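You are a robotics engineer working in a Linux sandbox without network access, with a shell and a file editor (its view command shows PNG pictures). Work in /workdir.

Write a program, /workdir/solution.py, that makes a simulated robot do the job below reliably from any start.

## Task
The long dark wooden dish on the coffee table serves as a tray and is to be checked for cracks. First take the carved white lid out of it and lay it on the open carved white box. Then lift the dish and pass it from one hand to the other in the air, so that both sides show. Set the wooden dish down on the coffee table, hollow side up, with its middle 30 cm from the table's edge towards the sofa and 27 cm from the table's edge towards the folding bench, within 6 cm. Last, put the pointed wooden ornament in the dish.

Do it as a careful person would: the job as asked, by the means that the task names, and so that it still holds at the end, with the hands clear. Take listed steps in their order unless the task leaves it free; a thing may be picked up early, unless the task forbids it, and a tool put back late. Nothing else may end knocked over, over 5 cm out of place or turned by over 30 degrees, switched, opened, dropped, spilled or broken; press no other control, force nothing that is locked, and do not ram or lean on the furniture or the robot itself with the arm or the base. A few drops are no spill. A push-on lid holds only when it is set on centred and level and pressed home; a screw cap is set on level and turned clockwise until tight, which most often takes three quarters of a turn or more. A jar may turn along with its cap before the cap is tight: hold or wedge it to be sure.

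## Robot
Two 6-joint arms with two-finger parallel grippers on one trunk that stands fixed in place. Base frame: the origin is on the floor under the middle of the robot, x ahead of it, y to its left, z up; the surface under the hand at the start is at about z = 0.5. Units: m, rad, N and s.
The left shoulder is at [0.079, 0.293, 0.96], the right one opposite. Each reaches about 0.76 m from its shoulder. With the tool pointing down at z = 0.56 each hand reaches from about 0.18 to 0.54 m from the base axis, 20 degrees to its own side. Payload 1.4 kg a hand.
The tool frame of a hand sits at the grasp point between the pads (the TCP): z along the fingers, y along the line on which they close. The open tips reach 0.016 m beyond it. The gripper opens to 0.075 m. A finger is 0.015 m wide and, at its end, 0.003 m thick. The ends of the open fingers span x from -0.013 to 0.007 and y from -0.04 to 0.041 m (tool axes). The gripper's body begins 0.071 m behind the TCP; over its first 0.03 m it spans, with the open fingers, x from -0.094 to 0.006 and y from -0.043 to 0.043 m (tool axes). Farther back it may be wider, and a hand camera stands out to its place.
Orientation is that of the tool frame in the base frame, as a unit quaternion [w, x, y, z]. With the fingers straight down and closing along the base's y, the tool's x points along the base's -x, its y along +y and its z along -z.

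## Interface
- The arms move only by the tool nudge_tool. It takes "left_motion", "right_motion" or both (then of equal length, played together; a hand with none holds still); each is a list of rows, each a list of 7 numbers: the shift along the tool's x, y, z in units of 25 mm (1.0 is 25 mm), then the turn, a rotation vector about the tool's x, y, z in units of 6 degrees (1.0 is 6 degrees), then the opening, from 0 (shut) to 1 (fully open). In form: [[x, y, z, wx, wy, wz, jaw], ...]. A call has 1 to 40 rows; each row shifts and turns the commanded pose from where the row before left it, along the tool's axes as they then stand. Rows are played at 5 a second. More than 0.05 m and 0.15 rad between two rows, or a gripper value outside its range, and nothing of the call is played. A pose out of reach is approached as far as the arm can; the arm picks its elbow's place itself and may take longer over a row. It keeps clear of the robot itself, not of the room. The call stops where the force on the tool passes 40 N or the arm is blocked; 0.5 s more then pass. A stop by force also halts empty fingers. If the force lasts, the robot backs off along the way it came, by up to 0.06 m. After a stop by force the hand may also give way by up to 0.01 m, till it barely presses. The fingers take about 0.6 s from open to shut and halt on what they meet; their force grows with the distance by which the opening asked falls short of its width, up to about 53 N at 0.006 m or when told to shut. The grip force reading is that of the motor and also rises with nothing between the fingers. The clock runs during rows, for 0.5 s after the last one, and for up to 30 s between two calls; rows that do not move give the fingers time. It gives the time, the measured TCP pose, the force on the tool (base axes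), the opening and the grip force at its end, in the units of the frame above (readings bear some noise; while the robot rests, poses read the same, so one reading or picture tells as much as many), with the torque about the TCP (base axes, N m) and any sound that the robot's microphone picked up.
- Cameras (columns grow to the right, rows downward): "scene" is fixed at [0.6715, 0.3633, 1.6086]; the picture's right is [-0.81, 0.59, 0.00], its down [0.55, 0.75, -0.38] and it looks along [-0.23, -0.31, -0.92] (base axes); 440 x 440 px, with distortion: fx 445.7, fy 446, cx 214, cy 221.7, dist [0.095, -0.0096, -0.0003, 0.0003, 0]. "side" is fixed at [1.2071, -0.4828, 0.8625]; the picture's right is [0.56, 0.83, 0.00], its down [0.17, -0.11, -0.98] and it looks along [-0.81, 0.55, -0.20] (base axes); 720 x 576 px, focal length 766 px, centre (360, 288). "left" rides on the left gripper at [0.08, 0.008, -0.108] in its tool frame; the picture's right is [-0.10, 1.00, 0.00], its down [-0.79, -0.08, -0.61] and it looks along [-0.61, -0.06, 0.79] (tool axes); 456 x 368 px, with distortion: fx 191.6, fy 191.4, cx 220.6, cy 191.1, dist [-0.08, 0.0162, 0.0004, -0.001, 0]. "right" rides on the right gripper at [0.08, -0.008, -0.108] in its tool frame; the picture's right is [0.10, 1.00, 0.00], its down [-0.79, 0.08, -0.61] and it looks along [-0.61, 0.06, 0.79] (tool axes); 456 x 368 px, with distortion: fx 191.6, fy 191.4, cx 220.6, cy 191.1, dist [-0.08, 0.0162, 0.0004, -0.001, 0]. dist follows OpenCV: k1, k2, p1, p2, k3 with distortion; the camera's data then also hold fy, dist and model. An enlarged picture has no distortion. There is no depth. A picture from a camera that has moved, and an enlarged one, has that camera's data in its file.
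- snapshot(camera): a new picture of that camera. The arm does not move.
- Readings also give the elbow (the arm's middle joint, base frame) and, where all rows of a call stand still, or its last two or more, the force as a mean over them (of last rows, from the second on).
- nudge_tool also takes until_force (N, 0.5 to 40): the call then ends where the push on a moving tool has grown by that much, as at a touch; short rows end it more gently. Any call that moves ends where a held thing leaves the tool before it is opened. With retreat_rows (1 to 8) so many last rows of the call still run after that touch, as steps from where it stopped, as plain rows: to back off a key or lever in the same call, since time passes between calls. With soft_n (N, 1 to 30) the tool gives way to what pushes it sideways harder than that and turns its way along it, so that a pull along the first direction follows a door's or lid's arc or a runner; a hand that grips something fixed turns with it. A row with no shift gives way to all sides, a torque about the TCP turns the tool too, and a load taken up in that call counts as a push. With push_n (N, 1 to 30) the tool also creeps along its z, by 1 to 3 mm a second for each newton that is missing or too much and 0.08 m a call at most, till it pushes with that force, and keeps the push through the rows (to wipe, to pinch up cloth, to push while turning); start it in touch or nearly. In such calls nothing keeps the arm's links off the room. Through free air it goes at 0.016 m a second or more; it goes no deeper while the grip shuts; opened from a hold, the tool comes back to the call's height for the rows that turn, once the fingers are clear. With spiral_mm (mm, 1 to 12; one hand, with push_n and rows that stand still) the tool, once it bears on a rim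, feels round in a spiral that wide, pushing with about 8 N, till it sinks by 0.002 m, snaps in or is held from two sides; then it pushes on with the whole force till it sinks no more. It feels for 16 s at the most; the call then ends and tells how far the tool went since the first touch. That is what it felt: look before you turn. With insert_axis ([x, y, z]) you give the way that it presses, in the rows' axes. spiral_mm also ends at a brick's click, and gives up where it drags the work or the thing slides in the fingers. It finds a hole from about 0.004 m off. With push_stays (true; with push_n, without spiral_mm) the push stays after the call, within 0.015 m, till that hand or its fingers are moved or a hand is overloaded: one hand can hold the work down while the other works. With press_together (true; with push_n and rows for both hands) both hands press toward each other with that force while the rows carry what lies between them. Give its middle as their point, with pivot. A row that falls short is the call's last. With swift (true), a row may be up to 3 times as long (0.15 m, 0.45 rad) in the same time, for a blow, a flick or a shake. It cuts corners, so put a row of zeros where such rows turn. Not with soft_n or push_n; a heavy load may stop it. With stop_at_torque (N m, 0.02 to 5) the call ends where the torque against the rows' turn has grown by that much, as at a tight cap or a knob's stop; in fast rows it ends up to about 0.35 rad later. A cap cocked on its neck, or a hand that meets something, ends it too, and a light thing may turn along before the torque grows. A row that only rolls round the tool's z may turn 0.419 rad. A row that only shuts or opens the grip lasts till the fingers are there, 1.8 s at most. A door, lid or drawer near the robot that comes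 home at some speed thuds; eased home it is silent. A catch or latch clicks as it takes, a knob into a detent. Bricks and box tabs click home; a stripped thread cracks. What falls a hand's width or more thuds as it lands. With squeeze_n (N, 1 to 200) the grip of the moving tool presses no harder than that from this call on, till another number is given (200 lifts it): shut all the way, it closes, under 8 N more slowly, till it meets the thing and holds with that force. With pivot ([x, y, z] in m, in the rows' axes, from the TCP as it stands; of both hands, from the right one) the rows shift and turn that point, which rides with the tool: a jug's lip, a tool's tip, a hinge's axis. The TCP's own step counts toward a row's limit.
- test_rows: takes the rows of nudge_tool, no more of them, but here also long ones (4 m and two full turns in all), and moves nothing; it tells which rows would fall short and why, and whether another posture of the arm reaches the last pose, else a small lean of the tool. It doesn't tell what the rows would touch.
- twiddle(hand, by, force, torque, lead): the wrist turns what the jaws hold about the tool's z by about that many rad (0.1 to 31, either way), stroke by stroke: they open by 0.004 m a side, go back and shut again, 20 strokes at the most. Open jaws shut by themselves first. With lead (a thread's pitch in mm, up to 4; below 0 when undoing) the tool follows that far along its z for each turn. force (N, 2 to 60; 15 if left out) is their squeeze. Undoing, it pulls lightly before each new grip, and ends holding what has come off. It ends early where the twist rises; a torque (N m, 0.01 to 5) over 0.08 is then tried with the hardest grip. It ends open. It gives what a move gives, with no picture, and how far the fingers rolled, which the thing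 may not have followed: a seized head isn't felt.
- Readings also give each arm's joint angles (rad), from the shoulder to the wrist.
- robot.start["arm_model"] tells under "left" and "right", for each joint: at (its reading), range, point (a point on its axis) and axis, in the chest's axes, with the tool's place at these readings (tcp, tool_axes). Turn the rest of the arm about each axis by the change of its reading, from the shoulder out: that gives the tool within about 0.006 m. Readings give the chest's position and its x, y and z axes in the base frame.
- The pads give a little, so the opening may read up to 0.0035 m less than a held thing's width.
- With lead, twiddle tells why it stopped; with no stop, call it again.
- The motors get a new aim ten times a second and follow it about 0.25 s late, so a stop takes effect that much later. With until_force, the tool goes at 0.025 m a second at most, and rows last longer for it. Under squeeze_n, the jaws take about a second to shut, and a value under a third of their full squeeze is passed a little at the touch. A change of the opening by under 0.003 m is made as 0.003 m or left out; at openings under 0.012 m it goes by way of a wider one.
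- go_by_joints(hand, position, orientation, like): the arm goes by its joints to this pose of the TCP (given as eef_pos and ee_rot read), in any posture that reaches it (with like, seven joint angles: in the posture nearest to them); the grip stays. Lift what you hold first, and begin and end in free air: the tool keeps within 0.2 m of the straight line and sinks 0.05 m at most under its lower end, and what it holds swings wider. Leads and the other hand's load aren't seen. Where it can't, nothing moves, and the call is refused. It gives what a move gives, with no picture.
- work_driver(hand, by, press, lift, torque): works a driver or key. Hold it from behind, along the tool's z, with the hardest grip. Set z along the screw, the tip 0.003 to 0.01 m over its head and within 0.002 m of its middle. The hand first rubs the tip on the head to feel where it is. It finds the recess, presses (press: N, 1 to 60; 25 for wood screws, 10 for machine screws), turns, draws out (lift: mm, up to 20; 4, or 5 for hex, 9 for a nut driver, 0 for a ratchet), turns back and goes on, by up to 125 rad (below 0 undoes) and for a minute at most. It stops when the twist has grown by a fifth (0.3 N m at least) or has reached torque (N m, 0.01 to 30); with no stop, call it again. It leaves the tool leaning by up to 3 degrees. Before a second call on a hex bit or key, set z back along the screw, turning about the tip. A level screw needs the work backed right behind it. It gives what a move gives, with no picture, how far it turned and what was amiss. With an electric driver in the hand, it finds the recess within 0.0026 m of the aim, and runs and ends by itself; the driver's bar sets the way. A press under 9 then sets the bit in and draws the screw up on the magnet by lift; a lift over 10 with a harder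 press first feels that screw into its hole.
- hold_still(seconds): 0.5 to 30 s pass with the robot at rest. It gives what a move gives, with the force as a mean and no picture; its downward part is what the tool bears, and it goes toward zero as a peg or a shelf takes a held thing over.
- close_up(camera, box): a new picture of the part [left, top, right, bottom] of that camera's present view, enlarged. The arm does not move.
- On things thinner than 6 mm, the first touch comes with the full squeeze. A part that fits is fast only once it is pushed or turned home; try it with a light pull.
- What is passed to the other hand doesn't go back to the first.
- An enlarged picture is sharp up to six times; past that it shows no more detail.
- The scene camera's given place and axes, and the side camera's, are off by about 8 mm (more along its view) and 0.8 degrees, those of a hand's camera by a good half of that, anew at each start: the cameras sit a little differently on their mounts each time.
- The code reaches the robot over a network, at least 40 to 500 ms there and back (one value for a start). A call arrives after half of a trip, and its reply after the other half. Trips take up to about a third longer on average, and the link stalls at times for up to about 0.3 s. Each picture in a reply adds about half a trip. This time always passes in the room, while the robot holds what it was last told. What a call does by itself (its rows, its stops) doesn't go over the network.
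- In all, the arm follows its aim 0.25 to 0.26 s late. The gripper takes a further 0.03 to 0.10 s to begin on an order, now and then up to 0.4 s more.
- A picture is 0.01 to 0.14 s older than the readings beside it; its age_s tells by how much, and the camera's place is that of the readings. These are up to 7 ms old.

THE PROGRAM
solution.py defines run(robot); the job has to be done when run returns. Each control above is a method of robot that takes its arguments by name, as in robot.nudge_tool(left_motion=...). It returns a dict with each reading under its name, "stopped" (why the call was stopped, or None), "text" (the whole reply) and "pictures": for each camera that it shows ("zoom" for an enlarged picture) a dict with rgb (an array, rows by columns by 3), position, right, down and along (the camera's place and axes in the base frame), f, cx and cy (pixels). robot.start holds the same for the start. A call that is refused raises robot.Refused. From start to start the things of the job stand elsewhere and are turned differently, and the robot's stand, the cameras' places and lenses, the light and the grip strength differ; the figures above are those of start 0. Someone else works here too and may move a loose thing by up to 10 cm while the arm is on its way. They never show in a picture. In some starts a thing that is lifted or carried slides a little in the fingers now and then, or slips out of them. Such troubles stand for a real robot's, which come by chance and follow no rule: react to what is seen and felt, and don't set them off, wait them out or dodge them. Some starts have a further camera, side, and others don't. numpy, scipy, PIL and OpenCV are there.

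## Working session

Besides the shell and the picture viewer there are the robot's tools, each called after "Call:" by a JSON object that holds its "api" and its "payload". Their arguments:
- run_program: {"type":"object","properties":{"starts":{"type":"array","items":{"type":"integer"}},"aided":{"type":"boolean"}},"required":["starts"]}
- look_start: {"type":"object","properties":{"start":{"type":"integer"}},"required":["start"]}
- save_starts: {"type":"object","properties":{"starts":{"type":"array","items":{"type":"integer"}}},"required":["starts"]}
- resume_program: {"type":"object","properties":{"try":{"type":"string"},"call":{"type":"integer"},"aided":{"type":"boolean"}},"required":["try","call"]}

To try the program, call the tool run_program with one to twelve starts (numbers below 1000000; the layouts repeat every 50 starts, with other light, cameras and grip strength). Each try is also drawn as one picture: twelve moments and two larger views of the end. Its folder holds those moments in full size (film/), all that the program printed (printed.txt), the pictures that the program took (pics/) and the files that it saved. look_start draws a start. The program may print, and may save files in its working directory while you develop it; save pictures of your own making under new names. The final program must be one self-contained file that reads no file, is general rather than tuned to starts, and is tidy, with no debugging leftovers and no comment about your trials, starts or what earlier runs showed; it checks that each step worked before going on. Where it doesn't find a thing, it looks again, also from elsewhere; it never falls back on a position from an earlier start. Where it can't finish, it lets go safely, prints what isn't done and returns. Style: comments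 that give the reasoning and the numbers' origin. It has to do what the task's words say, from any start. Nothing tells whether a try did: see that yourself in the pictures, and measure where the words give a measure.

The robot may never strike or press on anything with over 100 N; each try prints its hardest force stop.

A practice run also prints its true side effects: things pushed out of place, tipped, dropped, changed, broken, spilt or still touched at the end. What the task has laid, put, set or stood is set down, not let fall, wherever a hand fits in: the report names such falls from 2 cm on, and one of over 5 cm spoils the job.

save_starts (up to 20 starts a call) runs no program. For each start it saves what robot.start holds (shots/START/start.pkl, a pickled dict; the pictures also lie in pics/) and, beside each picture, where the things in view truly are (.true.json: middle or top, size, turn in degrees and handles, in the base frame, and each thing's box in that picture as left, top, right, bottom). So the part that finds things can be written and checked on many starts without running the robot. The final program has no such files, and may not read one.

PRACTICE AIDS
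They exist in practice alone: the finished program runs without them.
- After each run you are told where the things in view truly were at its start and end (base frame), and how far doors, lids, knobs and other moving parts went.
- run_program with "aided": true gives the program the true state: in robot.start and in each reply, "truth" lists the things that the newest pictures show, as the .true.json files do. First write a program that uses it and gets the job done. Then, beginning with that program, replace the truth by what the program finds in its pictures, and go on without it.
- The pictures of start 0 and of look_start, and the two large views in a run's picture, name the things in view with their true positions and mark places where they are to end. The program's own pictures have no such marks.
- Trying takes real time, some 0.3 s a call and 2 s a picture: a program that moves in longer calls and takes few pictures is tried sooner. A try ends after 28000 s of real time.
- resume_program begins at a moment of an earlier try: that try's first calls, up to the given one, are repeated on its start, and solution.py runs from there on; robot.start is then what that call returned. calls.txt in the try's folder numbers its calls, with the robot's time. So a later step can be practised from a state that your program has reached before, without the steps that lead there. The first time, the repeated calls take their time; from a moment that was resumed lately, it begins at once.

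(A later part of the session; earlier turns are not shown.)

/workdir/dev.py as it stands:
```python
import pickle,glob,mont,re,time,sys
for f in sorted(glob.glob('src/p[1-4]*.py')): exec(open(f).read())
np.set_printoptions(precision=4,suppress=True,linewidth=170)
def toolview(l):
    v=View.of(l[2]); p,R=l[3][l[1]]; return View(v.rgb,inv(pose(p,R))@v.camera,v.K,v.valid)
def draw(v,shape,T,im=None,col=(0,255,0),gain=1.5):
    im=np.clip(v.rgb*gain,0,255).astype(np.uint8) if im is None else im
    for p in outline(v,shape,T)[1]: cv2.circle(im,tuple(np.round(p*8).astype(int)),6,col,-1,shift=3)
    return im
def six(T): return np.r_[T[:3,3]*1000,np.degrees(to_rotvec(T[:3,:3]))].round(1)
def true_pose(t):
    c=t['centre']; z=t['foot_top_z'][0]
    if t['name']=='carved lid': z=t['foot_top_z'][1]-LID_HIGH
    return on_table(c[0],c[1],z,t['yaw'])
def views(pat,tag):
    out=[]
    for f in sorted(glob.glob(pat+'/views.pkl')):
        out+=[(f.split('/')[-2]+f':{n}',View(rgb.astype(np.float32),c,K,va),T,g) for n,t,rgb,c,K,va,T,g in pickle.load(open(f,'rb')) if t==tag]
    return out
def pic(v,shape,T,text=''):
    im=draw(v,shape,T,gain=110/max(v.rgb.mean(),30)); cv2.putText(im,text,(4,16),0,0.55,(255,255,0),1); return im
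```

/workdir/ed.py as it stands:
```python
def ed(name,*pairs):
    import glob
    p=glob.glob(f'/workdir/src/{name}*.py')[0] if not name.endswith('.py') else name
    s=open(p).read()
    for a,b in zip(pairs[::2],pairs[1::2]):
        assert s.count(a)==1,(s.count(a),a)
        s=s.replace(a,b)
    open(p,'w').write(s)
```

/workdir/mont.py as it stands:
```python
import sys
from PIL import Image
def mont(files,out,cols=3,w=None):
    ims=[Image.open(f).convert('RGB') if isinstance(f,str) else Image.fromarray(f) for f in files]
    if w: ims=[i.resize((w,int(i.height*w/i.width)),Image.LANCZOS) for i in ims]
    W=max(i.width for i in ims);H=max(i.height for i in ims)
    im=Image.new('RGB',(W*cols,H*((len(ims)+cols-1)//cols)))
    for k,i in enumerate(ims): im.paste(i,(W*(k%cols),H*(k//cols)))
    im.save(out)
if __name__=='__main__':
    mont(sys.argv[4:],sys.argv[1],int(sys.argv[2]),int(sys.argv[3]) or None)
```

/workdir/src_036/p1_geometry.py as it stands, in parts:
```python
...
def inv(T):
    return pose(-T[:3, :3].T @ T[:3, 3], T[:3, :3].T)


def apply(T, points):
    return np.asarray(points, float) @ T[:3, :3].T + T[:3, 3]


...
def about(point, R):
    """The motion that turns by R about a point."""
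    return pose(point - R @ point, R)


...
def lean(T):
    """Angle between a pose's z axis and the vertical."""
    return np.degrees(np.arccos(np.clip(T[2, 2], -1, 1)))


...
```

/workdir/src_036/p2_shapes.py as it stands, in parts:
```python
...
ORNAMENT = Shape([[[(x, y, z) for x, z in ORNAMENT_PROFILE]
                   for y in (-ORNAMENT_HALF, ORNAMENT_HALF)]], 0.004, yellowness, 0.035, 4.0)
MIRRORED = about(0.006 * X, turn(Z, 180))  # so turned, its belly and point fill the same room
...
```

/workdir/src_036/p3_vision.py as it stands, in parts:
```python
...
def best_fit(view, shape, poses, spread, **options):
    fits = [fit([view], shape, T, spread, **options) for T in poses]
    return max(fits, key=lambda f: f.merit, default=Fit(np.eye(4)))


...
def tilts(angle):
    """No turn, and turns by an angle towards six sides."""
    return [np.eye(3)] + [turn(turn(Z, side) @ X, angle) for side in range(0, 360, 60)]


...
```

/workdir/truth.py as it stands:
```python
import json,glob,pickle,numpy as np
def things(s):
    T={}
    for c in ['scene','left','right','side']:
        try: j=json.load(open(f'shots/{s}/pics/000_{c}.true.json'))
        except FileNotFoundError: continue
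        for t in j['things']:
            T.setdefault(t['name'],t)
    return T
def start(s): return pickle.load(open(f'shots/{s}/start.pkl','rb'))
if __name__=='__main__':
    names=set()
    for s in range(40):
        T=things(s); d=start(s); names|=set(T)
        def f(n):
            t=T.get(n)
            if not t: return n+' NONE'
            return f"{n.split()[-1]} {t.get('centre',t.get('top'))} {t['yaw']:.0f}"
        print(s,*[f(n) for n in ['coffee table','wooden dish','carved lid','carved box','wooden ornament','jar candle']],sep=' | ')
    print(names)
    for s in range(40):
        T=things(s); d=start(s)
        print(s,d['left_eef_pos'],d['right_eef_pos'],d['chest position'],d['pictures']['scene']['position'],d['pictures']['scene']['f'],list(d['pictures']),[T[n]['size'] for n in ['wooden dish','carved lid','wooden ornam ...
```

Call:
{"api": "run_program", "payload": {"starts": [201,202,204,205,207,209,211,212,214,215,216,229]}}

```text
start 201: the program ran to its end; ended at 247 s after 128 calls; force stops 0; side effects: none; picture: runs/038_start201/film.png
truly, at the start (base frame, m): carved lid middle [0.495, -0.175, 0.535], turned -90.0 degrees; carved box middle [0.395, 0.051, 0.541], turned -79.0 degrees; wooden dish middle [0.495, -0.175, 0.546], turned -120.0 degrees; coffee table top [0.42, 0.33, 0.5], turned -90.0 degrees; wooden ornament middle [0.637, 0.141, 0.571], turned -11.0 degrees; glass lid middle [0.364, -0.08, 0.628], turned -90.0 degrees; jar candle middle [0.364, -0.08, 0.562], turned 148.0 degrees; glass coaster middle [0.397, 0.051, 0.526], turned -80.0 degrees; glass coaster middle [0.397, 0.052, 0.521], turned -81.0 degrees; glass coaster middle [0.397, 0.051, 0.516], turned -80.0 degrees; glass coaster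 middle [0.397, 0.052, 0.511], turned -82.0 degrees; coaster stand middle [0.397, 0.052, 0.523], turned -81.0 degrees
truly, at the end (base frame, m): carved lid middle [0.395, 0.051, 0.556], turned -79.0 degrees; carved box middle [0.395, 0.051, 0.541], turned -79.0 degrees; wooden dish middle [0.451, 0.325, 0.546], turned -120.0 degrees; coffee table top [0.42, 0.33, 0.5], turned -90.0 degrees; wooden ornament middle [0.454, 0.326, 0.6], turned -28.0 degrees
Done.

start 202: the program ran to its end; ended at 263 s after 137 calls; force stops 0; side effects: none; picture: runs/038_start202/film.png
truly, at the start (base frame, m): carved lid middle [0.495, -0.125, 0.535], turned -90.0 degrees; carved box middle [0.395, 0.101, 0.541], turned -79.0 degrees; wooden dish middle [0.495, -0.125, 0.546], turned -120.0 degrees; coffee table top [0.42, 0.38, 0.5], turned -90.0 degrees; wooden ornament middle [0.565, 0.184, 0.571], turned -172.0 degrees; glass lid middle [0.364, -0.03, 0.628], turned -90.0 degrees; jar candle middle [0.364, -0.03, 0.562], turned 148.0 degrees; glass coaster middle [0.397, 0.101, 0.526], turned -80.0 degrees; glass coaster middle [0.397, 0.102, 0.521], turned -81.0 degrees; glass coaster middle [0.397, 0.101, 0.516], turned -80.0 degrees; glass coaster middle [0.397, 0.102, 0.511], turned -82.0 degrees; coaster stand middle [0.397, 0.102, 0.523], turned -81.0 degrees
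truly, at the end (base frame, m): carved lid middle [0.395, 0.098, 0.557], turned -80.0 degrees; carved box middle [0.395, 0.1, 0.541], turned -79.0 degrees; wooden dish middle [0.432, 0.37, 0.546], turned -129.0 degrees; coffee table top [0.42, 0.38, 0.5], turned -90.0 degrees; wooden ornament middle [0.432, 0.372, 0.6], turned 141.0 degrees
Done.

start 204: the program ran to its end; ended at 222 s after 137 calls; force stops 0; side effects: none; picture: runs/038_start204/film.png
truly, at the start (base frame, m): carved lid middle [0.495, -0.125, 0.535], turned -90.0 degrees; carved box middle [0.395, 0.101, 0.541], turned -79.0 degrees; wooden dish middle [0.495, -0.125, 0.546], turned -120.0 degrees; coffee table top [0.42, 0.38, 0.5], turned -90.0 degrees; wooden ornament middle [0.422, 0.245, 0.571], turned -64.0 degrees; glass lid middle [0.364, -0.03, 0.628], turned -90.0 degrees; jar candle middle [0.364, -0.03, 0.562], turned 148.0 degrees; glass coaster middle [0.397, 0.101, 0.526], turned -80.0 degrees; glass coaster middle [0.397, 0.102, 0.521], turned -81.0 degrees; glass coaster middle [0.397, 0.101, 0.516], turned -80.0 degrees; glass coaster middle [0.397, 0.102, 0.511], turned -82.0 degrees; coaster stand middle [0.397, 0.102, 0.523], turned -81.0 degrees
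truly, at the end (base frame, m): carved lid middle [0.394, 0.099, 0.556], turned -80.0 degrees; carved box middle [0.395, 0.101, 0.541], turned -79.0 degrees; wooden dish middle [0.44, 0.386, 0.546], turned -159.0 degrees; coffee table top [0.42, 0.38, 0.5], turned -90.0 degrees; wooden ornament middle [0.441, 0.388, 0.6], turned 110.0 degrees
Done.

start 205: the program ran to its end; ended at 227 s after 133 calls; force stops 0; side effects: none; picture: runs/038_start205/film.png
truly, at the start (base frame, m): carved lid middle [0.495, -0.175, 0.535], turned -90.0 degrees; carved box middle [0.395, 0.051, 0.541], turned -79.0 degrees; wooden dish middle [0.495, -0.175, 0.546], turned -120.0 degrees; coffee table top [0.42, 0.33, 0.5], turned -90.0 degrees; wooden ornament middle [0.527, 0.122, 0.571], turned -23.0 degrees; glass lid middle [0.364, -0.08, 0.628], turned -90.0 degrees; glass coaster middle [0.397, 0.051, 0.526], turned -80.0 degrees; glass coaster middle [0.397, 0.052, 0.521], turned -81.0 degrees; glass coaster middle [0.397, 0.051, 0.516], turned -80.0 degrees; coaster stand middle [0.397, 0.052, 0.523], turned -81.0 degrees; jar candle middle [0.364, -0.08, 0.562], turned 148.0 degrees
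truly, at the end (base frame, m): carved lid middle [0.395, 0.052, 0.556], turned -79.0 degrees; carved box middle [0.395, 0.051, 0.541], turned -79.0 degrees; wooden dish middle [0.427, 0.318, 0.546], turned -144.0 degrees; coffee table top [0.42, 0.33, 0.5], turned -90.0 degrees; wooden ornament middle [0.43, 0.318, 0.6], turned -51.0 degrees
Done.

start 207: the program ran to its end; ended at 262 s after 125 calls; force stops 0; side effects: none; picture: runs/038_start207/film.png
truly, at the start (base frame, m): carved lid middle [0.495, -0.175, 0.535], turned -90.0 degrees; carved box middle [0.395, 0.051, 0.541], turned -79.0 degrees; wooden dish middle [0.495, -0.175, 0.546], turned -120.0 degrees; coffee table top [0.42, 0.33, 0.5], turned -90.0 degrees; wooden ornament middle [0.606, 0.092, 0.571], turned 34.0 degrees; glass lid middle [0.364, -0.08, 0.628], turned -90.0 degrees; jar candle middle [0.364, -0.08, 0.562], turned 148.0 degrees; glass coaster middle [0.397, 0.051, 0.526], turned -80.0 degrees; glass coaster middle [0.397, 0.052, 0.521], turned -81.0 degrees; glass coaster middle [0.397, 0.051, 0.516], turned -80.0 degrees; coaster stand middle [0.397, 0.052, 0.523], turned -81.0 degrees
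truly, at the end (base frame, m): carved lid middle [0.393, 0.049, 0.559], turned -79.0 degrees; carved box middle [0.395, 0.052, 0.541], turned -79.0 degrees; wooden dish middle [0.437, 0.318, 0.546], turned -129.0 degrees; coffee table top [0.42, 0.33, 0.5], turned -90.0 degrees; wooden ornament middle [0.429, 0.307, 0.599], turned 157.0 degrees
Done.

start 209: the program ran to its end; ended at 256 s after 129 calls; force stops 0; side effects: none; picture: runs/038_start209/film.png
truly, at the start (base frame, m): carved lid middle [0.495, -0.175, 0.535], turned -90.0 degrees; carved box middle [0.395, 0.051, 0.541], turned -79.0 degrees; wooden dish middle [0.495, -0.175, 0.546], turned -120.0 degrees; coffee table top [0.42, 0.33, 0.5], turned -90.0 degrees; wooden ornament middle [0.5, 0.174, 0.571], turned 19.0 degrees; glass lid middle [0.364, -0.08, 0.628], turned -90.0 degrees; jar candle middle [0.364, -0.08, 0.562], turned 148.0 degrees; glass coaster middle [0.397, 0.051, 0.526], turned -80.0 degrees; glass coaster middle [0.397, 0.052, 0.521], turned -81.0 degrees; glass coaster middle [0.397, 0.051, 0.516], turned -80.0 degrees; glass coaster middle [0.397, 0.052, 0.511], turned -82.0 degrees; coaster stand middle [0.397, 0.052, 0.523], turned -81.0 degrees
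truly, at the end (base frame, m): carved lid middle [0.393, 0.05, 0.556], turned -79.0 degrees; carved box middle [0.395, 0.051, 0.541], turned -79.0 degrees; wooden dish middle [0.446, 0.325, 0.546], turned -140.0 degrees; coffee table top [0.42, 0.33, 0.5], turned -90.0 degrees; wooden ornament middle [0.448, 0.325, 0.6], turned -50.0 degrees
Done.

start 211: the program ran to its end; ended at 260 s after 132 calls; force stops 0; side effects: none; picture: runs/038_start211/film.png
truly, at the start (base frame, m): carved lid middle [0.495, -0.225, 0.535], turned -90.0 degrees; carved box middle [0.395, 0.001, 0.541], turned -79.0 degrees; wooden dish middle [0.495, -0.225, 0.546], turned -120.0 degrees; coffee table top [0.42, 0.28, 0.5], turned -90.0 degrees; wooden ornament middle [0.606, 0.027, 0.571], turned -4.0 degrees; glass lid middle [0.364, -0.13, 0.628], turned -90.0 degrees; jar candle middle [0.364, -0.13, 0.562], turned 148.0 degrees; glass coaster middle [0.397, 0.001, 0.526], turned -80.0 degrees; glass coaster middle [0.397, 0.002, 0.521], turned -81.0 degrees; glass coaster middle [0.397, 0.001, 0.516], turned -80.0 degrees; glass coaster middle [0.397, 0.002, 0.511], turned -82.0 degrees; coaster stand middle [0.397, 0.002, 0.523], turned -81.0 degrees
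truly, at the end (base frame, m): carved lid middle [0.393, 0.003, 0.559], turned -79.0 degrees; carved box middle [0.395, 0.0, 0.541], turned -79.0 degrees; wooden dish middle [0.45, 0.281, 0.546], turned -42.0 degrees; coffee table top [0.42, 0.28, 0.5], turned -90.0 degrees; wooden ornament middle [0.453, 0.279, 0.6], turned 52.0 degrees
Done.

start 212: the program ran to its end; ended at 341 s after 182 calls; force stops 0; side effects: none; picture: runs/038_start212/film.png
truly, at the start (base frame, m): carved lid middle [0.495, -0.225, 0.535], turned -90.0 degrees; carved box middle [0.395, 0.001, 0.541], turned -79.0 degrees; wooden dish middle [0.495, -0.225, 0.546], turned -120.0 degrees; coffee table top [0.42, 0.28, 0.5], turned -90.0 degrees; wooden ornament middle [0.594, 0.103, 0.571], turned 146.0 degrees; glass lid middle [0.364, -0.13, 0.628], turned -90.0 degrees; jar candle middle [0.364, -0.13, 0.562], turned 148.0 degrees; glass coaster middle [0.397, 0.001, 0.526], turned -80.0 degrees; glass coaster middle [0.397, 0.002, 0.521], turned -81.0 degrees; glass coaster middle [0.397, 0.001, 0.516], turned -80.0 degrees; glass coaster middle [0.397, 0.002, 0.511], turned -82.0 degrees; coaster stand middle [0.397, 0.002, 0.523], turned -81.0 degrees
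truly, at the end (base frame, m): carved lid middle [0.392, -0.003, 0.559], turned -169.0 degrees; carved box middle [0.395, 0.001, 0.541], turned -79.0 degrees; wooden dish middle [0.438, 0.275, 0.546], turned -134.0 degrees; coffee table top [0.42, 0.28, 0.5], turned -90.0 degrees; wooden ornament middle [0.438, 0.276, 0.6], turned 136.0 degrees
Setback: the right arm was stopped: stopped in row 7 (right hand): the held thing left the tool; the commanded pose is now the measured one
Setback: the right arm was stopped: stopped in row 8 (right hand): the held thing left the tool; the commanded pose is now the measured one
Done.

start 214: the program ran to its end; ended at 235 s after 136 calls; force stops 0; side effects: none; picture: runs/038_start214/film.png
truly, at the start (base frame, m): carved lid middle [0.545, -0.175, 0.535], turned -90.0 degrees; carved box middle [0.445, 0.051, 0.541], turned -79.0 degrees; wooden dish middle [0.545, -0.175, 0.546], turned -120.0 degrees; coffee table top [0.47, 0.33, 0.5], turned -90.0 degrees; wooden ornament middle [0.634, 0.21, 0.571], turned -51.0 degrees; glass lid middle [0.414, -0.08, 0.628], turned -90.0 degrees; glass coaster middle [0.447, 0.051, 0.526], turned -80.0 degrees; glass coaster middle [0.447, 0.052, 0.521], turned -81.0 degrees; glass coaster middle [0.447, 0.051, 0.516], turned -80.0 degrees; glass coaster middle [0.447, 0.052, 0.511], turned -82.0 degrees; coaster stand middle [0.447, 0.052, 0.523], turned -81.0 degrees; jar candle middle [0.414, -0.08, 0.562], turned 148.0 degrees
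truly, at the end (base frame, m): carved lid middle [0.442, 0.049, 0.558], turned -79.0 degrees; carved box middle [0.445, 0.05, 0.541], turned -79.0 degrees; wooden dish middle [0.487, 0.317, 0.546], turned -131.0 degrees; coffee table top [0.47, 0.33, 0.5], turned -90.0 degrees; wooden ornament middle [0.49, 0.317, 0.6], turned -41.0 degrees
Done.

start 215: the program ran to its end; ended at 220 s after 129 calls; force stops 0; side effects: none; picture: runs/038_start215/film.png
truly, at the start (base frame, m): carved lid middle [0.495, -0.175, 0.535], turned -90.0 degrees; carved box middle [0.395, 0.051, 0.541], turned -79.0 degrees; wooden dish middle [0.495, -0.175, 0.546], turned -120.0 degrees; coffee table top [0.42, 0.33, 0.5], turned -90.0 degrees; wooden ornament middle [0.49, 0.214, 0.571], turned 43.0 degrees; glass lid middle [0.364, -0.08, 0.628], turned -90.0 degrees; glass coaster middle [0.397, 0.051, 0.526], turned -80.0 degrees; glass coaster middle [0.397, 0.052, 0.521], turned -81.0 degrees; glass coaster middle [0.397, 0.051, 0.516], turned -80.0 degrees; glass coaster middle [0.397, 0.052, 0.511], turned -82.0 degrees; coaster stand middle [0.397, 0.052, 0.523], turned -81.0 degrees; jar candle middle [0.364, -0.08, 0.562], turned 148.0 degrees
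truly, at the end (base frame, m): carved lid middle [0.394, 0.051, 0.556], turned -79.0 degrees; carved box middle [0.395, 0.05, 0.541], turned -79.0 degrees; wooden dish middle [0.429, 0.316, 0.546], turned -142.0 degrees; coffee table top [0.42, 0.33, 0.5], turned -90.0 degrees; wooden ornament middle [0.432, 0.317, 0.6], turned -53.0 degrees
Done.

start 216: the program ran to its end; ended at 245 s after 131 calls; force stops 0; side effects: none; picture: runs/038_start216/film.png
truly, at the start (base frame, m): carved lid middle [0.495, -0.175, 0.535], turned -90.0 degrees; carved box middle [0.395, 0.051, 0.541], turned -79.0 degrees; wooden dish middle [0.495, -0.175, 0.546], turned -120.0 degrees; coffee table top [0.42, 0.33, 0.5], turned -90.0 degrees; wooden ornament middle [0.535, 0.152, 0.571], turned 90.0 degrees; glass lid middle [0.364, -0.08, 0.628], turned -90.0 degrees; jar candle middle [0.364, -0.08, 0.562], turned 148.0 degrees; glass coaster middle [0.397, 0.051, 0.526], turned -80.0 degrees; glass coaster middle [0.397, 0.052, 0.521], turned -81.0 degrees; glass coaster middle [0.397, 0.051, 0.516], turned -80.0 degrees; glass coaster middle [0.397, 0.052, 0.511], turned -82.0 degrees; coaster stand middle [0.397, 0.052, 0.523], turned -81.0 degrees
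truly, at the end (base frame, m): carved lid middle [0.394, 0.051, 0.556], turned -79.0 degrees; carved box middle [0.395, 0.051, 0.541], turned -79.0 degrees; wooden dish middle [0.437, 0.316, 0.546], turned -142.0 degrees; coffee table top [0.42, 0.33, 0.5], turned -90.0 degrees; wooden ornament middle [0.438, 0.318, 0.6], turned 128.0 degrees
Done.

start 229: the program ran to its end; ended at 232 s after 138 calls; force stops 0; side effects: none; picture: runs/038_start229/film.png
truly, at the start (base frame, m): carved lid middle [0.495, -0.125, 0.535], turned -90.0 degrees; carved box middle [0.395, 0.101, 0.541], turned -79.0 degrees; wooden dish middle [0.495, -0.125, 0.546], turned -120.0 degrees; coffee table top [0.42, 0.38, 0.5], turned -90.0 degrees; wooden ornament middle [0.627, 0.197, 0.571], turned 41.0 degrees; glass lid middle [0.364, -0.03, 0.628], turned -90.0 degrees; jar candle middle [0.364, -0.03, 0.562], turned 148.0 degrees; glass coaster middle [0.397, 0.101, 0.526], turned -80.0 degrees; glass coaster middle [0.397, 0.102, 0.521], turned -81.0 degrees; glass coaster middle [0.397, 0.101, 0.516], turned -80.0 degrees; glass coaster middle [0.397, 0.102, 0.511], turned -82.0 degrees; coaster stand middle [0.397, 0.102, 0.523], turned -81.0 degrees
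truly, at the end (base frame, m): carved lid middle [0.395, 0.098, 0.559], turned -78.0 degrees; carved box middle [0.396, 0.103, 0.541], turned -79.0 degrees; wooden dish middle [0.426, 0.371, 0.546], turned -127.0 degrees; coffee table top [0.42, 0.38, 0.5], turned -90.0 degrees; wooden ornament middle [0.423, 0.372, 0.598], turned -40.0 degrees
Done.
```

```bash
cd /workdir; for s in 207 229; do echo "=== $s"; sed -n '/STEP put/,$p' runs/038_start$s/dbg.txt | grep -v "plan score\|  lid\|  candle" | cut -c1-170; done; d=runs/038_start207; e=runs/038_start229;  python mont.py v/a.png 4 400 $(ls $d/*heldorn* $d/d1[01]*_dish.jpg) $(ls $d/*findorn* | tail -1) $(ls $e/*heldorn* $e/d1[01]*_dish.jpg) $(ls $e/*findorn* | tail -1)
```

```text
=== 207
[94] STEP put_ornament
[94] ornament plan left tilt 56 (0.055, 0.069)
[95] left travel False 0 0
[97] left sees ornament [ 1.3 -2.5 -1.3] [  6.5 -16.4  14.6] 0.88
[97] left sees ornament [-1.6  1.9 -2. ] [ -3.3 -16.   20.2] 0.57
[97]    offset [ -4.4   5.3 -14.4] skew [ 0.5  0.4 -3. ]
[99] left sees ornament [-1.9 -0.9  0.2] [ 0.9 -5.8 -0.3] 0.87
[99]    offset [ -3.2   7.3 -11.8] skew [ 0.5  2.5 -2.6]
[100]    settle [ 0.7 -0.1 -0.8]
[102] gap 0.0629 56.9
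[104] left holds [ 1.2  1.4 -3.1  0.8 -0.5  0.4] 0.89 0.0629
[104] left travel True 0.04 0
[107] left sees dish [-1.5 -0.1  0.6] [  9.7 -10.1 -12.3] 0.99
[107]    offset [-13.2  12.8  -0.8] skew [ 0.5  1.3 -1.5]
[108] left holds [ 0.2  0.  -0.7 -0.2  0.1 -0. ] 0.91 0.0629
[108] lean 0
[110]    settle [-0.1  0.7  0.3]
[111]    lower 0.628 0.0 [-0.9, 0.9, 1.6]
[112]    lower 0.6235 0.0 [-2.6, 0.4, 3.4]
[113]    lower 0.6227 0.0032 [-3.4, 1.2, 5.1]
[114]    lower 0.6209 0.0054 [-2.1, 0.1, 5.2]
[118] left travel False 0.08 0.04
[123]   dish [435.3 313.1 501.9  -0.2  -0.2  51.5] 0.94
[125]   ornament [425.  303.1 528.7  -1.8   4.4 157. ] [0.49 0.41 0.32] 0.85
[125] room box [392.  44. 529.] 11 | candle [364. -88. 500.] -5 | lid [392.  44. 556.] 11 | dish [435. 314. 500.] 51 | ornament [425. 303. 529.] 157 lean 3 | 
[125] end time [259.2]
=== 229
[98] STEP put_ornament
[98] ornament plan left tilt 70 (0.025, 0.035)
[99] left travel False 0 0.08
[102] left sees ornament [-5.2 -1.8 -0.3] [  8.5 -27.7   9.9] 0.83
[102] left sees ornament [-6.2 -2.2 -1.1] [ -2.5 -37.6   8.1] 0.75
[102]    offset [ -4.1   5.9 -11.5] skew [-2.  -2.1  4.8]
[104] left sees ornament [ 0.7 -1.6  0.5] [ 1.7  3.1 -0.9] 0.80
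[104]    offset [-2.6  4.6 -9.1] skew [-1.8 -0.4  5.4]
[105]    settle [1.2 1.5 0.7]
[106]    settle [ 0.7  0.5 -0.3]
[108] gap 0.0294 52.7
[110] left holds [ 3.8 -0.5 -2.  -0.5 -1.5 -0.1] 0.88 0.0294
[110] left travel True 0.08 0.13
[114] left sees dish [ 4.5 -2.7 -1.8] [ 3.8 21.3 -4.4] 0.83
[114]    offset [ 2.  -2.8 -4.8] skew [-1.5 -1.1 -0.1]
[115] left holds [-2.   2.   4.  -1.5 -1.2 -0.5] 0.89 0.0294
[115] lean 0
[117]    settle [0.6 2.3 1.7]
[118]    settle [ 2.7 -1.3 -0.6]
[119]    settle [-0.   1.3 -0.3]
[120]    settle [-0.   1.4  0.8]
[121]    settle [ 0.   1.3 -0.1]
[123]    lower 0.6479 0.0 [-2.3, 0.4, 3.8]
[124]    lower 0.6415 0.0 [-1.2, 0.9, 1.0]
[125]    lower 0.637 0.0 [-0.6, -0.1, 1.1]
[126]    lower 0.6349 0.0019 [0.5, 1.5, 1.5]
[127]    lower 0.634 0.005 [-1.2, -0.8, 4.7]
[128]    lower 0.6336 0.0086 [-0.8, 0.5, 4.9]
[132] left travel False 0.08 0
[136]   dish [426.4 378.7 507.7   0.4  -0.6  51.6] 0.94
[138]   ornament [416.9 387.9 528.7   3.7   7.  -40.5] [0.73 0.3  0.28] 0.96
[138] room box [391. 105. 529.] 11 | candle [355. -24. 500.] 3 | lid [391. 105. 556.] 11 | dish [425. 381. 500.] 52 | ornament [417. 388. 529.] -41 lean 8 | 
[138] end time [230.2]
```

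View /workdir/v/a.png

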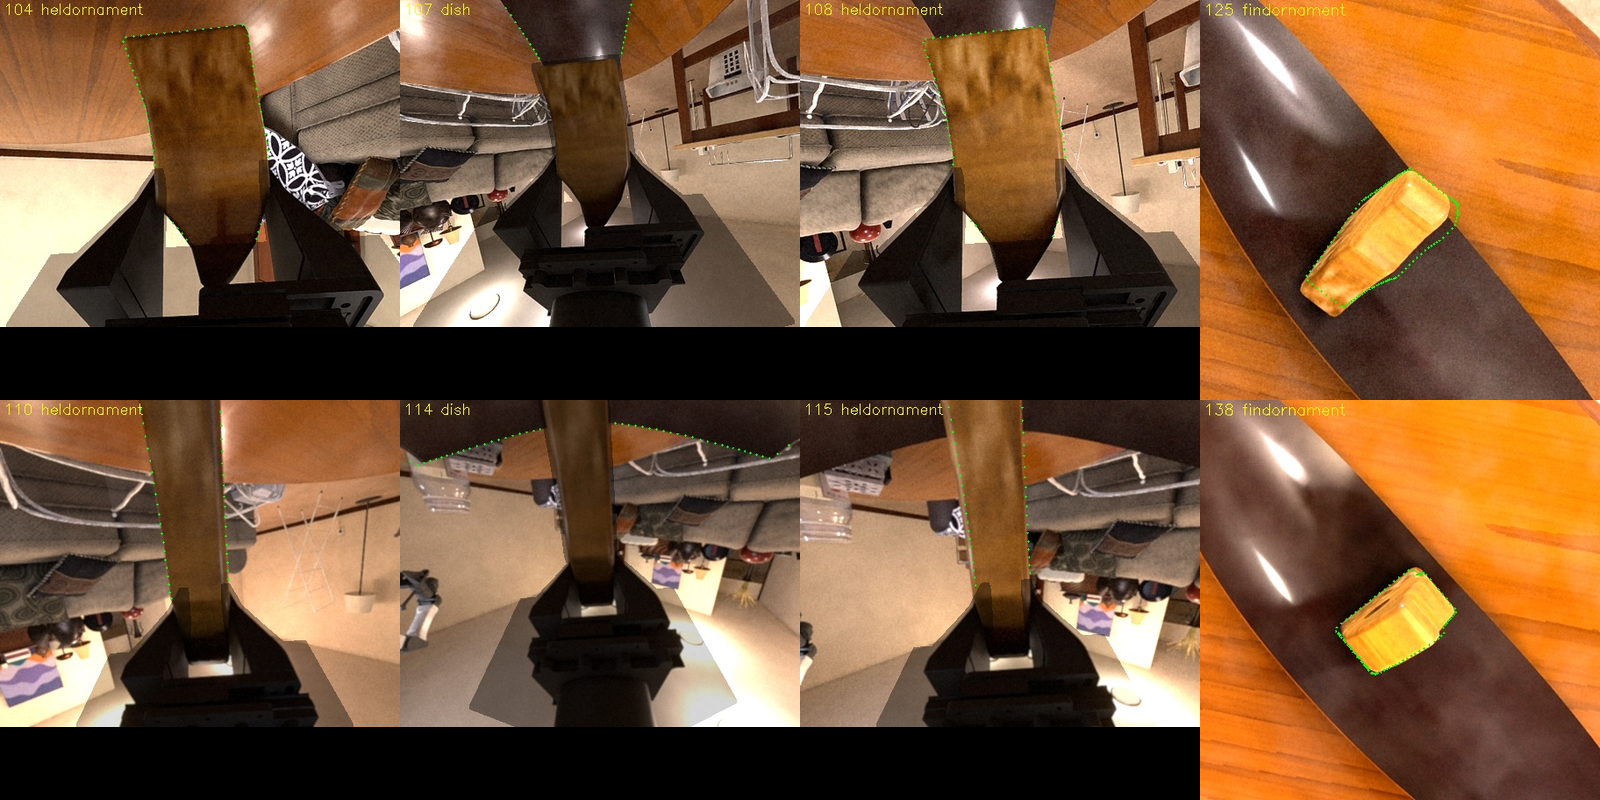

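View /workdir/runs/038_start207/film.png

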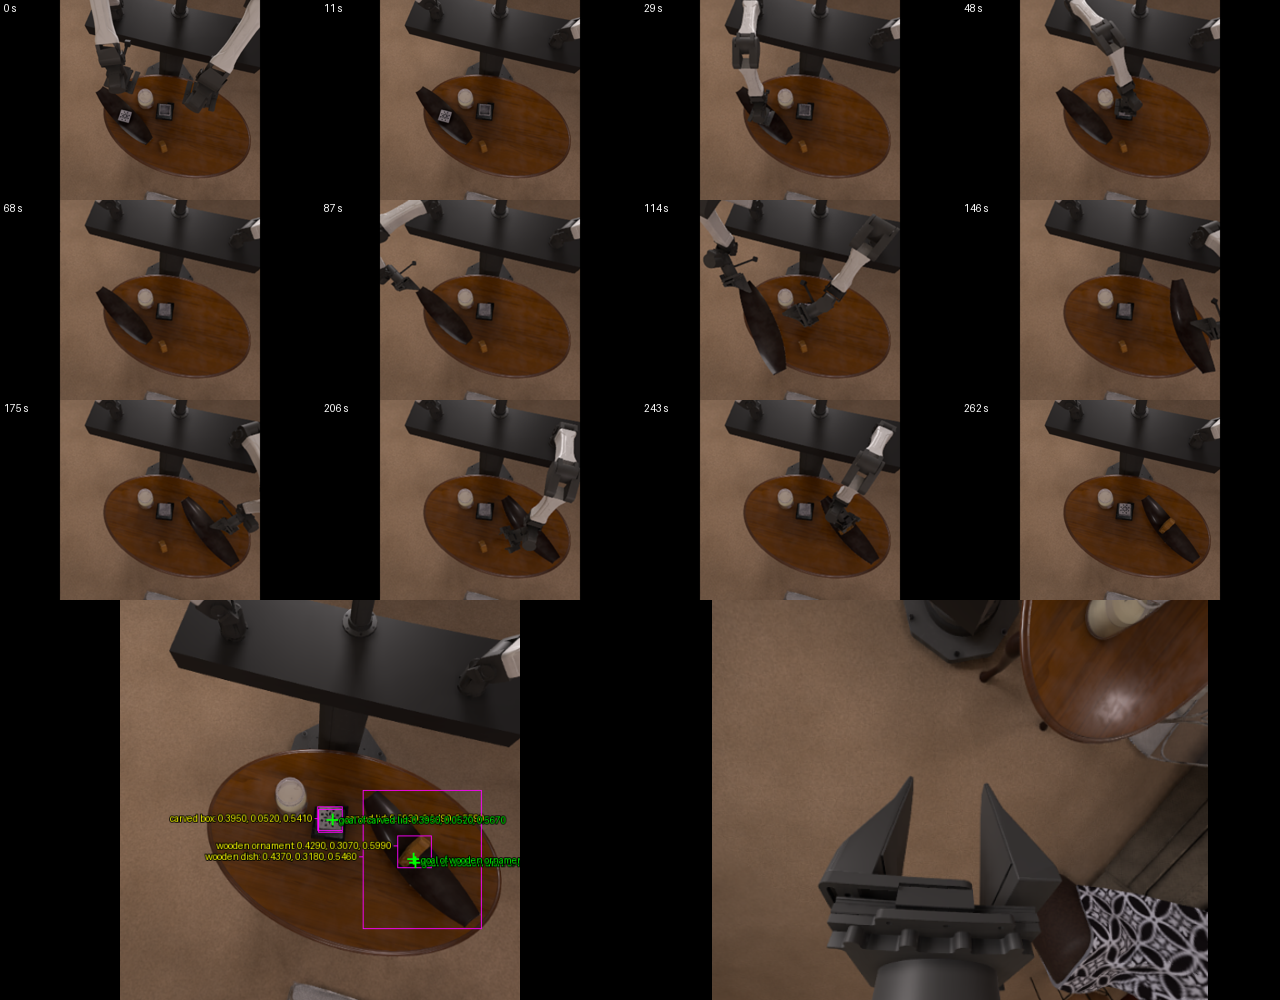

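```bash
cd /workdir && cat t25.py; cat sim.py | head -40; grep -h "  ornament" runs/03[478]_*/dbg.txt | awk '{print}' | python -c "
import sys,re
a=[];b=[]
for l in sys.stdin:
    m=re.findall(r'\[([^\]]*)\]',l); z=float(m[1].split()[2]); s=max(map(float,m[2].split()))
    (a if z>515 else b).append(s)
print(sorted(a)); print(sorted(b)[:40])"
```

```text
# offline: Room.search on the recorded scene pictures of each survey of a run
import pickle,sys,time,glob
src=''.join(open(f).read() for f in sorted(glob.glob('src/p*.py')))
exec(src); exec(open('z_debug.py').read().split('class Recorder')[0]); DBG['dir']='v'
OUT=[]
def say(*a): OUT.append(' '.join(map(str,a)))
def show(*a): pass
class FakeLink:
    def __init__(s,L): s.pics=[(k.get('box'),list(r['pictures'].values())[0]) for n,k,r in L]
    def picture(s,cam,box=None):
        if box is None: return View.of([p for b,p in s.pics if b is None][-1])
        b,p=min([(b,p) for b,p in s.pics if b is not None],key=lambda bp:np.abs(np.subtract(bp[0],box)).sum())
        return View.of(p)
def surveys(d):
    L=pickle.load(open(d+'/rec.pkl','rb'))[1:]; out=[]; cur=[]
    for l in L+[('x',{},{})]:
        if l[1].get('camera')=='scene' and (cur or l[0]=='snapshot'): cur.append(l)
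        elif cur: out.append(cur); cur=[]
    return out
def one(d):
    S=surveys(d); cam=FixedCamera(FakeLink(S[0])); room=Room(); room.table=cam.find_table(); res=[]
    for s in (S[0],S[-1]):
        cam.link=FakeLink(s); OUT.clear(); room.search(cam.look,list(SHAPES))
        T=room.things.get('ornament')
        res.append(f"{(T[:3,3]*1000).round()} {heading(T):.0f} lean {lean(T):.0f} "+' '.join(o.split()[-1] for o in OUT if o.startswith('  ornament')))
    return d[5:]+' '+' | '.join(res)
if __name__=='__main__':
    from multiprocessing import Pool
    cv2.setNumThreads(1)
    with Pool(2) as p: print('\n'.join(p.map(one,sorted(sum((glob.glob(a) for a in sys.argv[1:]),[])))))
# planning without the robot: Job on a stub with true poses
from dev import *
import truth
for f in sorted(glob.glob('src/p[5-9]*.py')): exec(open(f).read())
def say(*a): print(*a)
def show(*a): pass
class Stub:
    def __init__(s,st): s.start=truth.start(st)
def job_at(st):
    j=Job(Stub(st)); T=truth.things(st); top=T['coffee table']['top']; j.room.table=on_table(top[0]+.021,top[1]-.2,.5)
    j.room.things={'dish':on_table(top[0]+.075,top[1]-.505,.5,60),'lid':on_table(top[0]+.075,top[1]-.505,.533),'box':on_table(top[0]-.025,top[1]-.279,.529,11),'candle':on_table(top[0]-.056,top[1]-.41,.5)}
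    if 'wooden ornament' in T: j.room.things['ornament']=true_pose(T['wooden ornament'])
    return j
[0.49, 0.5, 0.61, 0.69, 0.7, 0.73, 0.74, 0.74, 0.75, 0.76, 0.76, 0.76, 0.77, 0.78, 0.78, 0.79, 0.79, 0.79, 0.79, 0.79, 0.79, 0.79, 0.8, 0.8, 0.8, 0.8, 0.81, 0.83, 0.83, 0.83, 0.85, 0.87, 0.87, 0.87, 0.92, 0.92]
[0.52, 0.53, 0.53, 0.54, 0.55, 0.55, 0.55, 0.56, 0.58, 0.58, 0.59, 0.6, 0.6, 0.61, 0.61, 0.62, 0.62, 0.62, 0.62, 0.63, 0.63, 0.64, 0.65, 0.65, 0.65, 0.67, 0.67, 0.67, 0.67, 0.68, 0.68, 0.68, 0.68, 0.68, 0.68, 0.68, 0.68, 0.68, 0.68, 0.69]
```

```bash
cd /workdir && sed -i "s/' '.join(o.split()\[-1\] for o in OUT if o.startswith('  ornament'))/' '.join(o.split(']')[1]+']' for o in OUT if o.startswith('  ornament'))/" t25.py && (time python t25.py 'runs/03[478]_*') > v/before.txt 2>&1; python - <<'E'
from ed import ed
ed('p6','''                loose = 0.5 if lean(T @ inv(rest)) < 0.5 else 5  # in the dish it may lean
                fits.append(best_fit(view, ORNAMENT, [T, T @ MIRRORED], (0.01, 0.01, 0.002, loose, loose, 10),
                                     pivot=apply(T, ORNAMENT.middle)))
''','''                loose = 0.5 if lean(T @ inv(rest)) < 0.5 else 5  # in the dish it may lean
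                middle = apply(T, ORNAMENT.middle)
                poses = [about(middle, tilt) @ way for way in (T, T @ MIRRORED) for tilt in tilts(loose)]
                fits.append(best_fit(view, ORNAMENT, poses, (0.01, 0.01, 0.002, loose, loose, 10), pivot=middle))
''')
E
(time python t25.py 'runs/03[478]_*') > v/after.txt 2>&1; paste -d'\n' v/before.txt v/after.txt | cut -c1-170
```

```text
034_start100 [692. 170. 500.] 157 lean 1  [0.8  0.3  0.33] | [497. 392. 528.] 154 lean 3  [0.83 0.39 0.33]
034_start100 [692. 170. 500.] 157 lean 1  [0.8  0.32 0.34] | [497. 392. 528.] 154 lean 3  [0.83 0.47 0.36]
034_start101 [633. 173. 500.] -12 lean 0  [0.76 0.21 0.26] | [449. 361. 527.] -52 lean 2  [0.69 0.26 0.3 ]
034_start101 [633. 173. 500.] -12 lean 0  [0.76 0.21 0.26] | [449. 361. 527.] -52 lean 2  [0.7  0.26 0.31]
034_start104 [421. 227. 497.] -63 lean 1  [0.72 0.61 0.4 ] | [448. 362. 526.] 111 lean 3  [0.76 0.46 0.53]
034_start104 [421. 227. 497.] -63 lean 2  [0.74 0.61 0.41] | [448. 362. 526.] 111 lean 3  [0.78 0.49 0.55]
034_start106 [557. 108. 500.] 76 lean 0  [0.65 0.24 0.25] | [429. 298. 528.] 138 lean 6  [0.78 0.37 0.33]
034_start106 [557. 108. 500.] 76 lean 0  [0.65 0.29 0.26] | [429. 297. 527.] 138 lean 6  [0.82 0.38 0.36]
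034_start108 [592. 283. 499.] 45 lean 1  [0.59 0.31 0.29] | [456. 384. 528.] 133 lean 1  [0.74 0.45 0.45]
034_start108 [592. 284. 499.] 46 lean 1  [0.61 0.31 0.31] | [456. 384. 528.] 133 lean 1  [0.74 0.47 0.49]
034_start114 [649. 240. 500.] -50 lean 1  [0.71 0.27 0.26] | [520. 357. 528.] -34 lean 4  [0.75 0.38 0.38]
034_start114 [649. 240. 500.] -50 lean 1  [0.71 0.27 0.26] | [520. 357. 528.] -34 lean 4  [0.76 0.4  0.39]
034_start120 [439. 268. 500.] -78 lean 1  [0.83 0.31 0.32] | [423. 394. 528.] 109 lean 1  [0.8  0.42 0.3 ]
034_start120 [439. 268. 500.] -78 lean 1  [0.83 0.32 0.32] | [423. 394. 528.] 109 lean 1  [0.8  0.42 0.32]
034_start125 [679.  93. 499.] 83 lean 0  [0.79 0.27 0.24] | [478. 294. 528.] 123 lean 3  [0.8  0.38 0.33]
034_start125 [679.  93. 500.] 83 lean 1  [0.8  0.27 0.26] | [478. 294. 528.] 123 lean 3  [0.8  0.38 0.34]
034_start129 [637. 193. 499.] 44 lean 1  [0.69 0.3  0.29] | [447. 361. 528.] 141 lean 5  [0.74 0.35 0.44]
034_start129 [637. 193. 499.] 44 lean 1  [0.69 0.31 0.29] | [447. 361. 528.] 141 lean 5  [0.74 0.36 0.45]
034_start133 [682. 112. 500.] -113 lean 1  [0.77 0.27 0.29] | [501. 324. 528.] 136 lean 4  [0.49 0.37 0.37]
034_start133 [682. 112. 500.] -113 lean 1  [0.77 0.28 0.29] | [504. 320. 529.] 136 lean 7  [0.6  0.39 0.38]
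034_start136 [605.  50. 499.] 64 lean 0  [0.75 0.29 0.28] | [452. 221. 528.] 128 lean 5  [0.79 0.42 0.45]
034_start136 [605.  51. 500.] 64 lean 0  [0.76 0.29 0.29] | [452. 221. 528.] 128 lean 5  [0.79 0.45 0.45]
034_start72 [610. 145. 499.] 48 lean 1  [0.75 0.34 0.34] | [455. 334. 528.] 138 lean 4  [0.78 0.39 0.38]
034_start72 [610. 146. 499.] 48 lean 1  [0.76 0.35 0.34] | [455. 334. 528.] 138 lean 4  [0.79 0.4  0.38]
037_start110 [544. 159. 498.] -180 lean 1  [0.71 0.4  0.35] | [431. 288. 528.] 110 lean 3  [0.87 0.44 0.45]
037_start110 [544. 159. 499.] -180 lean 1  [0.72 0.41 0.36] | [431. 288. 528.] 110 lean 3  [0.87 0.45 0.47]
037_start113 [499. 237. 498.] -80 lean 1  [0.73 0.23 0.25] | [442. 342. 527.] -51 lean 2  [0.61 0.32 0.31]
037_start113 [499. 237. 498.] -80 lean 1  [0.74 0.23 0.25] | [441. 341. 528.] -49 lean 2  [0.68 0.38 0.32]
037_start117 [528. 183. 500.] -55 lean 1  [0.82 0.34 0.38] | [436. 322. 527.] -52 lean 3  [0.78 0.51 0.38]
037_start117 [527. 183. 500.] -55 lean 1  [0.83 0.34 0.38] | [436. 322. 527.] -52 lean 3  [0.79 0.51 0.42]
037_start121 [584. 231. 499.] -59 lean 1  [0.68 0.22 0.24] | [426. 360. 528.] -42 lean 4  [0.81 0.41 0.43]
037_start121 [584. 232. 499.] -59 lean 1  [0.68 0.23 0.24] | [426. 360. 528.] -42 lean 5  [0.82 0.44 0.44]
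037_start153 [558. 158. 499.] -92 lean 0  [0.76 0.26 0.24] | [431. 257. 528.] -54 lean 1  [0.8  0.35 0.31]
037_start153 [558. 158. 499.] -92 lean 1  [0.78 0.26 0.25] | [430. 258. 528.] -54 lean 2  [0.89 0.38 0.36]
037_start156 [568. 132. 499.] 82 lean 1  [0.68 0.28 0.26] | [443. 315. 528.] -41 lean 1  [0.79 0.36 0.34]
037_start156 [568. 133. 499.] 82 lean 1  [0.68 0.28 0.26] | [444. 314. 529.] -41 lean 7  [0.84 0.37 0.34]
037_start158 [615. 262. 499.] 38 lean 1  [0.53 0.25 0.22] | [487. 352. 527.] -45 lean 2  [0.79 0.34 0.29]
037_start158 [615. 262. 499.] 38 lean 1  [0.53 0.26 0.22] | [487. 352. 527.] -45 lean 2  [0.79 0.34 0.34]
037_start170 [445. 266. 500.] 102 lean 0  [0.8  0.28 0.28] | [427. 386. 527.] 111 lean 1  [0.79 0.35 0.36]
037_start170 [445. 266. 500.] 102 lean 0  [0.81 0.29 0.28] | [427. 386. 528.] 111 lean 1  [0.8  0.38 0.36]
037_start175 [693.  65. 499.] 82 lean 1  [0.63 0.25 0.31] | [508. 265. 528.] 136 lean 4  [0.8  0.28 0.32]
037_start175 [693.  65. 499.] 82 lean 1  [0.63 0.25 0.31] | [508. 265. 528.] 136 lean 4  [0.8  0.28 0.32]
037_start179 [614. 203. 499.] 43 lean 1  [0.58 0.35 0.27] | [425. 380. 528.] -42 lean 5  [0.77 0.37 0.42]
037_start179 [614. 203. 500.] 43 lean 1  [0.59 0.35 0.29] | [425. 380. 528.] -42 lean 5  [0.77 0.43 0.45]
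037_start183 [664. 129. 499.] 71 lean 1  [0.8  0.3  0.28] | [480. 338. 528.] 132 lean 2  [0.76 0.34 0.32]
037_start183 [664. 129. 499.] 71 lean 1  [0.83 0.3  0.28] | [480. 338. 528.] 132 lean 2  [0.76 0.38 0.34]
037_start186 [601.  47. 499.] 65 lean 0  [0.72 0.24 0.24] | [444. 219. 528.] 128 lean 0  [0.85 0.35 0.33]
037_start186 [601.  47. 499.] 65 lean 0  [0.72 0.26 0.25] | [444. 219. 528.] 128 lean 0  [0.85 0.36 0.37]
038_start201 [655. 119. 499.] -8 lean 1  [0.69 0.28 0.34] | [477. 312. 526.] -29 lean 3  [0.71 0.33 0.27]
038_start201 [655. 120. 499.] -8 lean 1  [0.69 0.28 0.34] | [477. 312. 526.] -29 lean 3  [0.71 0.35 0.27]
038_start202 [554. 197. 499.] -172 lean 0  [0.88 0.32 0.29] | [422. 385. 528.] 141 lean 2  [0.92 0.5  0.44]
038_start202 [554. 197. 499.] -172 lean 1  [0.88 0.33 0.29] | [422. 385. 528.] 141 lean 2  [0.92 0.5  0.48]
038_start204 [444. 242. 499.] -62 lean 1  [0.72 0.28 0.23] | [467. 385. 528.] 108 lean 4  [0.8  0.33 0.27]
038_start204 [444. 242. 499.] -62 lean 1  [0.73 0.29 0.23] | [467. 385. 528.] 108 lean 4  [0.8  0.33 0.36]
038_start205 [520. 134. 499.] -23 lean 0  [0.75 0.35 0.36] | [425. 335. 527.] -49 lean 2  [0.76 0.39 0.33]
038_start205 [520. 134. 499.] -23 lean 0  [0.75 0.36 0.36] | [425. 335. 527.] -49 lean 2  [0.77 0.39 0.33]
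038_start207 [606.  89. 499.] 35 lean 0  [0.76 0.26 0.35] | [425. 303. 529.] 157 lean 3  [0.49 0.41 0.33]
038_start207 [606.  89. 499.] 35 lean 0  [0.77 0.29 0.36] | [421. 308. 528.] 157 lean 3  [0.74 0.42 0.36]
038_start209 [497. 176. 499.] 20 lean 1  [0.72 0.28 0.24] | [445. 330. 528.] -50 lean 3  [0.79 0.35 0.33]
038_start209 [497. 176. 499.] 20 lean 1  [0.72 0.29 0.26] | [441. 334. 529.] -50 lean 7  [0.82 0.36 0.33]
038_start211 [616.  29. 498.] -3 lean 1  [0.72 0.34 0.28] | [458. 278. 528.] 62 lean 2  [0.52 0.35 0.41]
038_start211 [616.  29. 498.] -3 lean 1  [0.73 0.34 0.31] | [460. 274. 528.] 53 lean 5  [0.75 0.39 0.41]
038_start212 [611.  87. 499.] 144 lean 1  [0.79 0.25 0.31] | [460. 258. 528.] 135 lean 3  [0.86 0.34 0.32]
038_start212 [611.  87. 500.] 144 lean 1  [0.8  0.25 0.31] | [459. 259. 528.] 135 lean 2  [0.9  0.35 0.33]
038_start214 [628. 211. 500.] -50 lean 0  [0.79 0.26 0.24] | [482. 320. 528.] -40 lean 2  [0.92 0.37 0.34]
038_start214 [628. 211. 500.] -50 lean 0  [0.79 0.27 0.24] | [482. 320. 528.] -40 lean 2  [0.92 0.37 0.36]
038_start215 [464. 200. 499.] 42 lean 1  [0.67 0.34 0.33] | [408. 307. 528.] -51 lean 3  [0.83 0.46 0.46]
038_start215 [464. 199. 499.] 42 lean 1  [0.68 0.34 0.34] | [408. 307. 528.] -51 lean 3  [0.83 0.51 0.45]
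038_start216 [545. 144. 499.] 90 lean 0  [0.77 0.3  0.3 ] | [452. 312. 528.] 128 lean 3  [0.87 0.28 0.35]
038_start216 [545. 144. 500.] 90 lean 1  [0.87 0.31 0.31] | [452. 312. 528.] 128 lean 3  [0.87 0.31 0.42]
038_start229 [628. 203. 499.] 41 lean 0  [0.82 0.25 0.25] | [417. 388. 529.] -41 lean 8  [0.72 0.3  0.28]
038_start229 [628. 203. 500.] 41 lean 0  [0.83 0.25 0.26] | [413. 392. 528.] -40 lean 11  [0.78 0.32 0.3 ]


real	1m35.007s
real	1m52.667s
user	2m48.436s
user	3m22.841s
sys	0m0.679s
sys	0m0.464s
```

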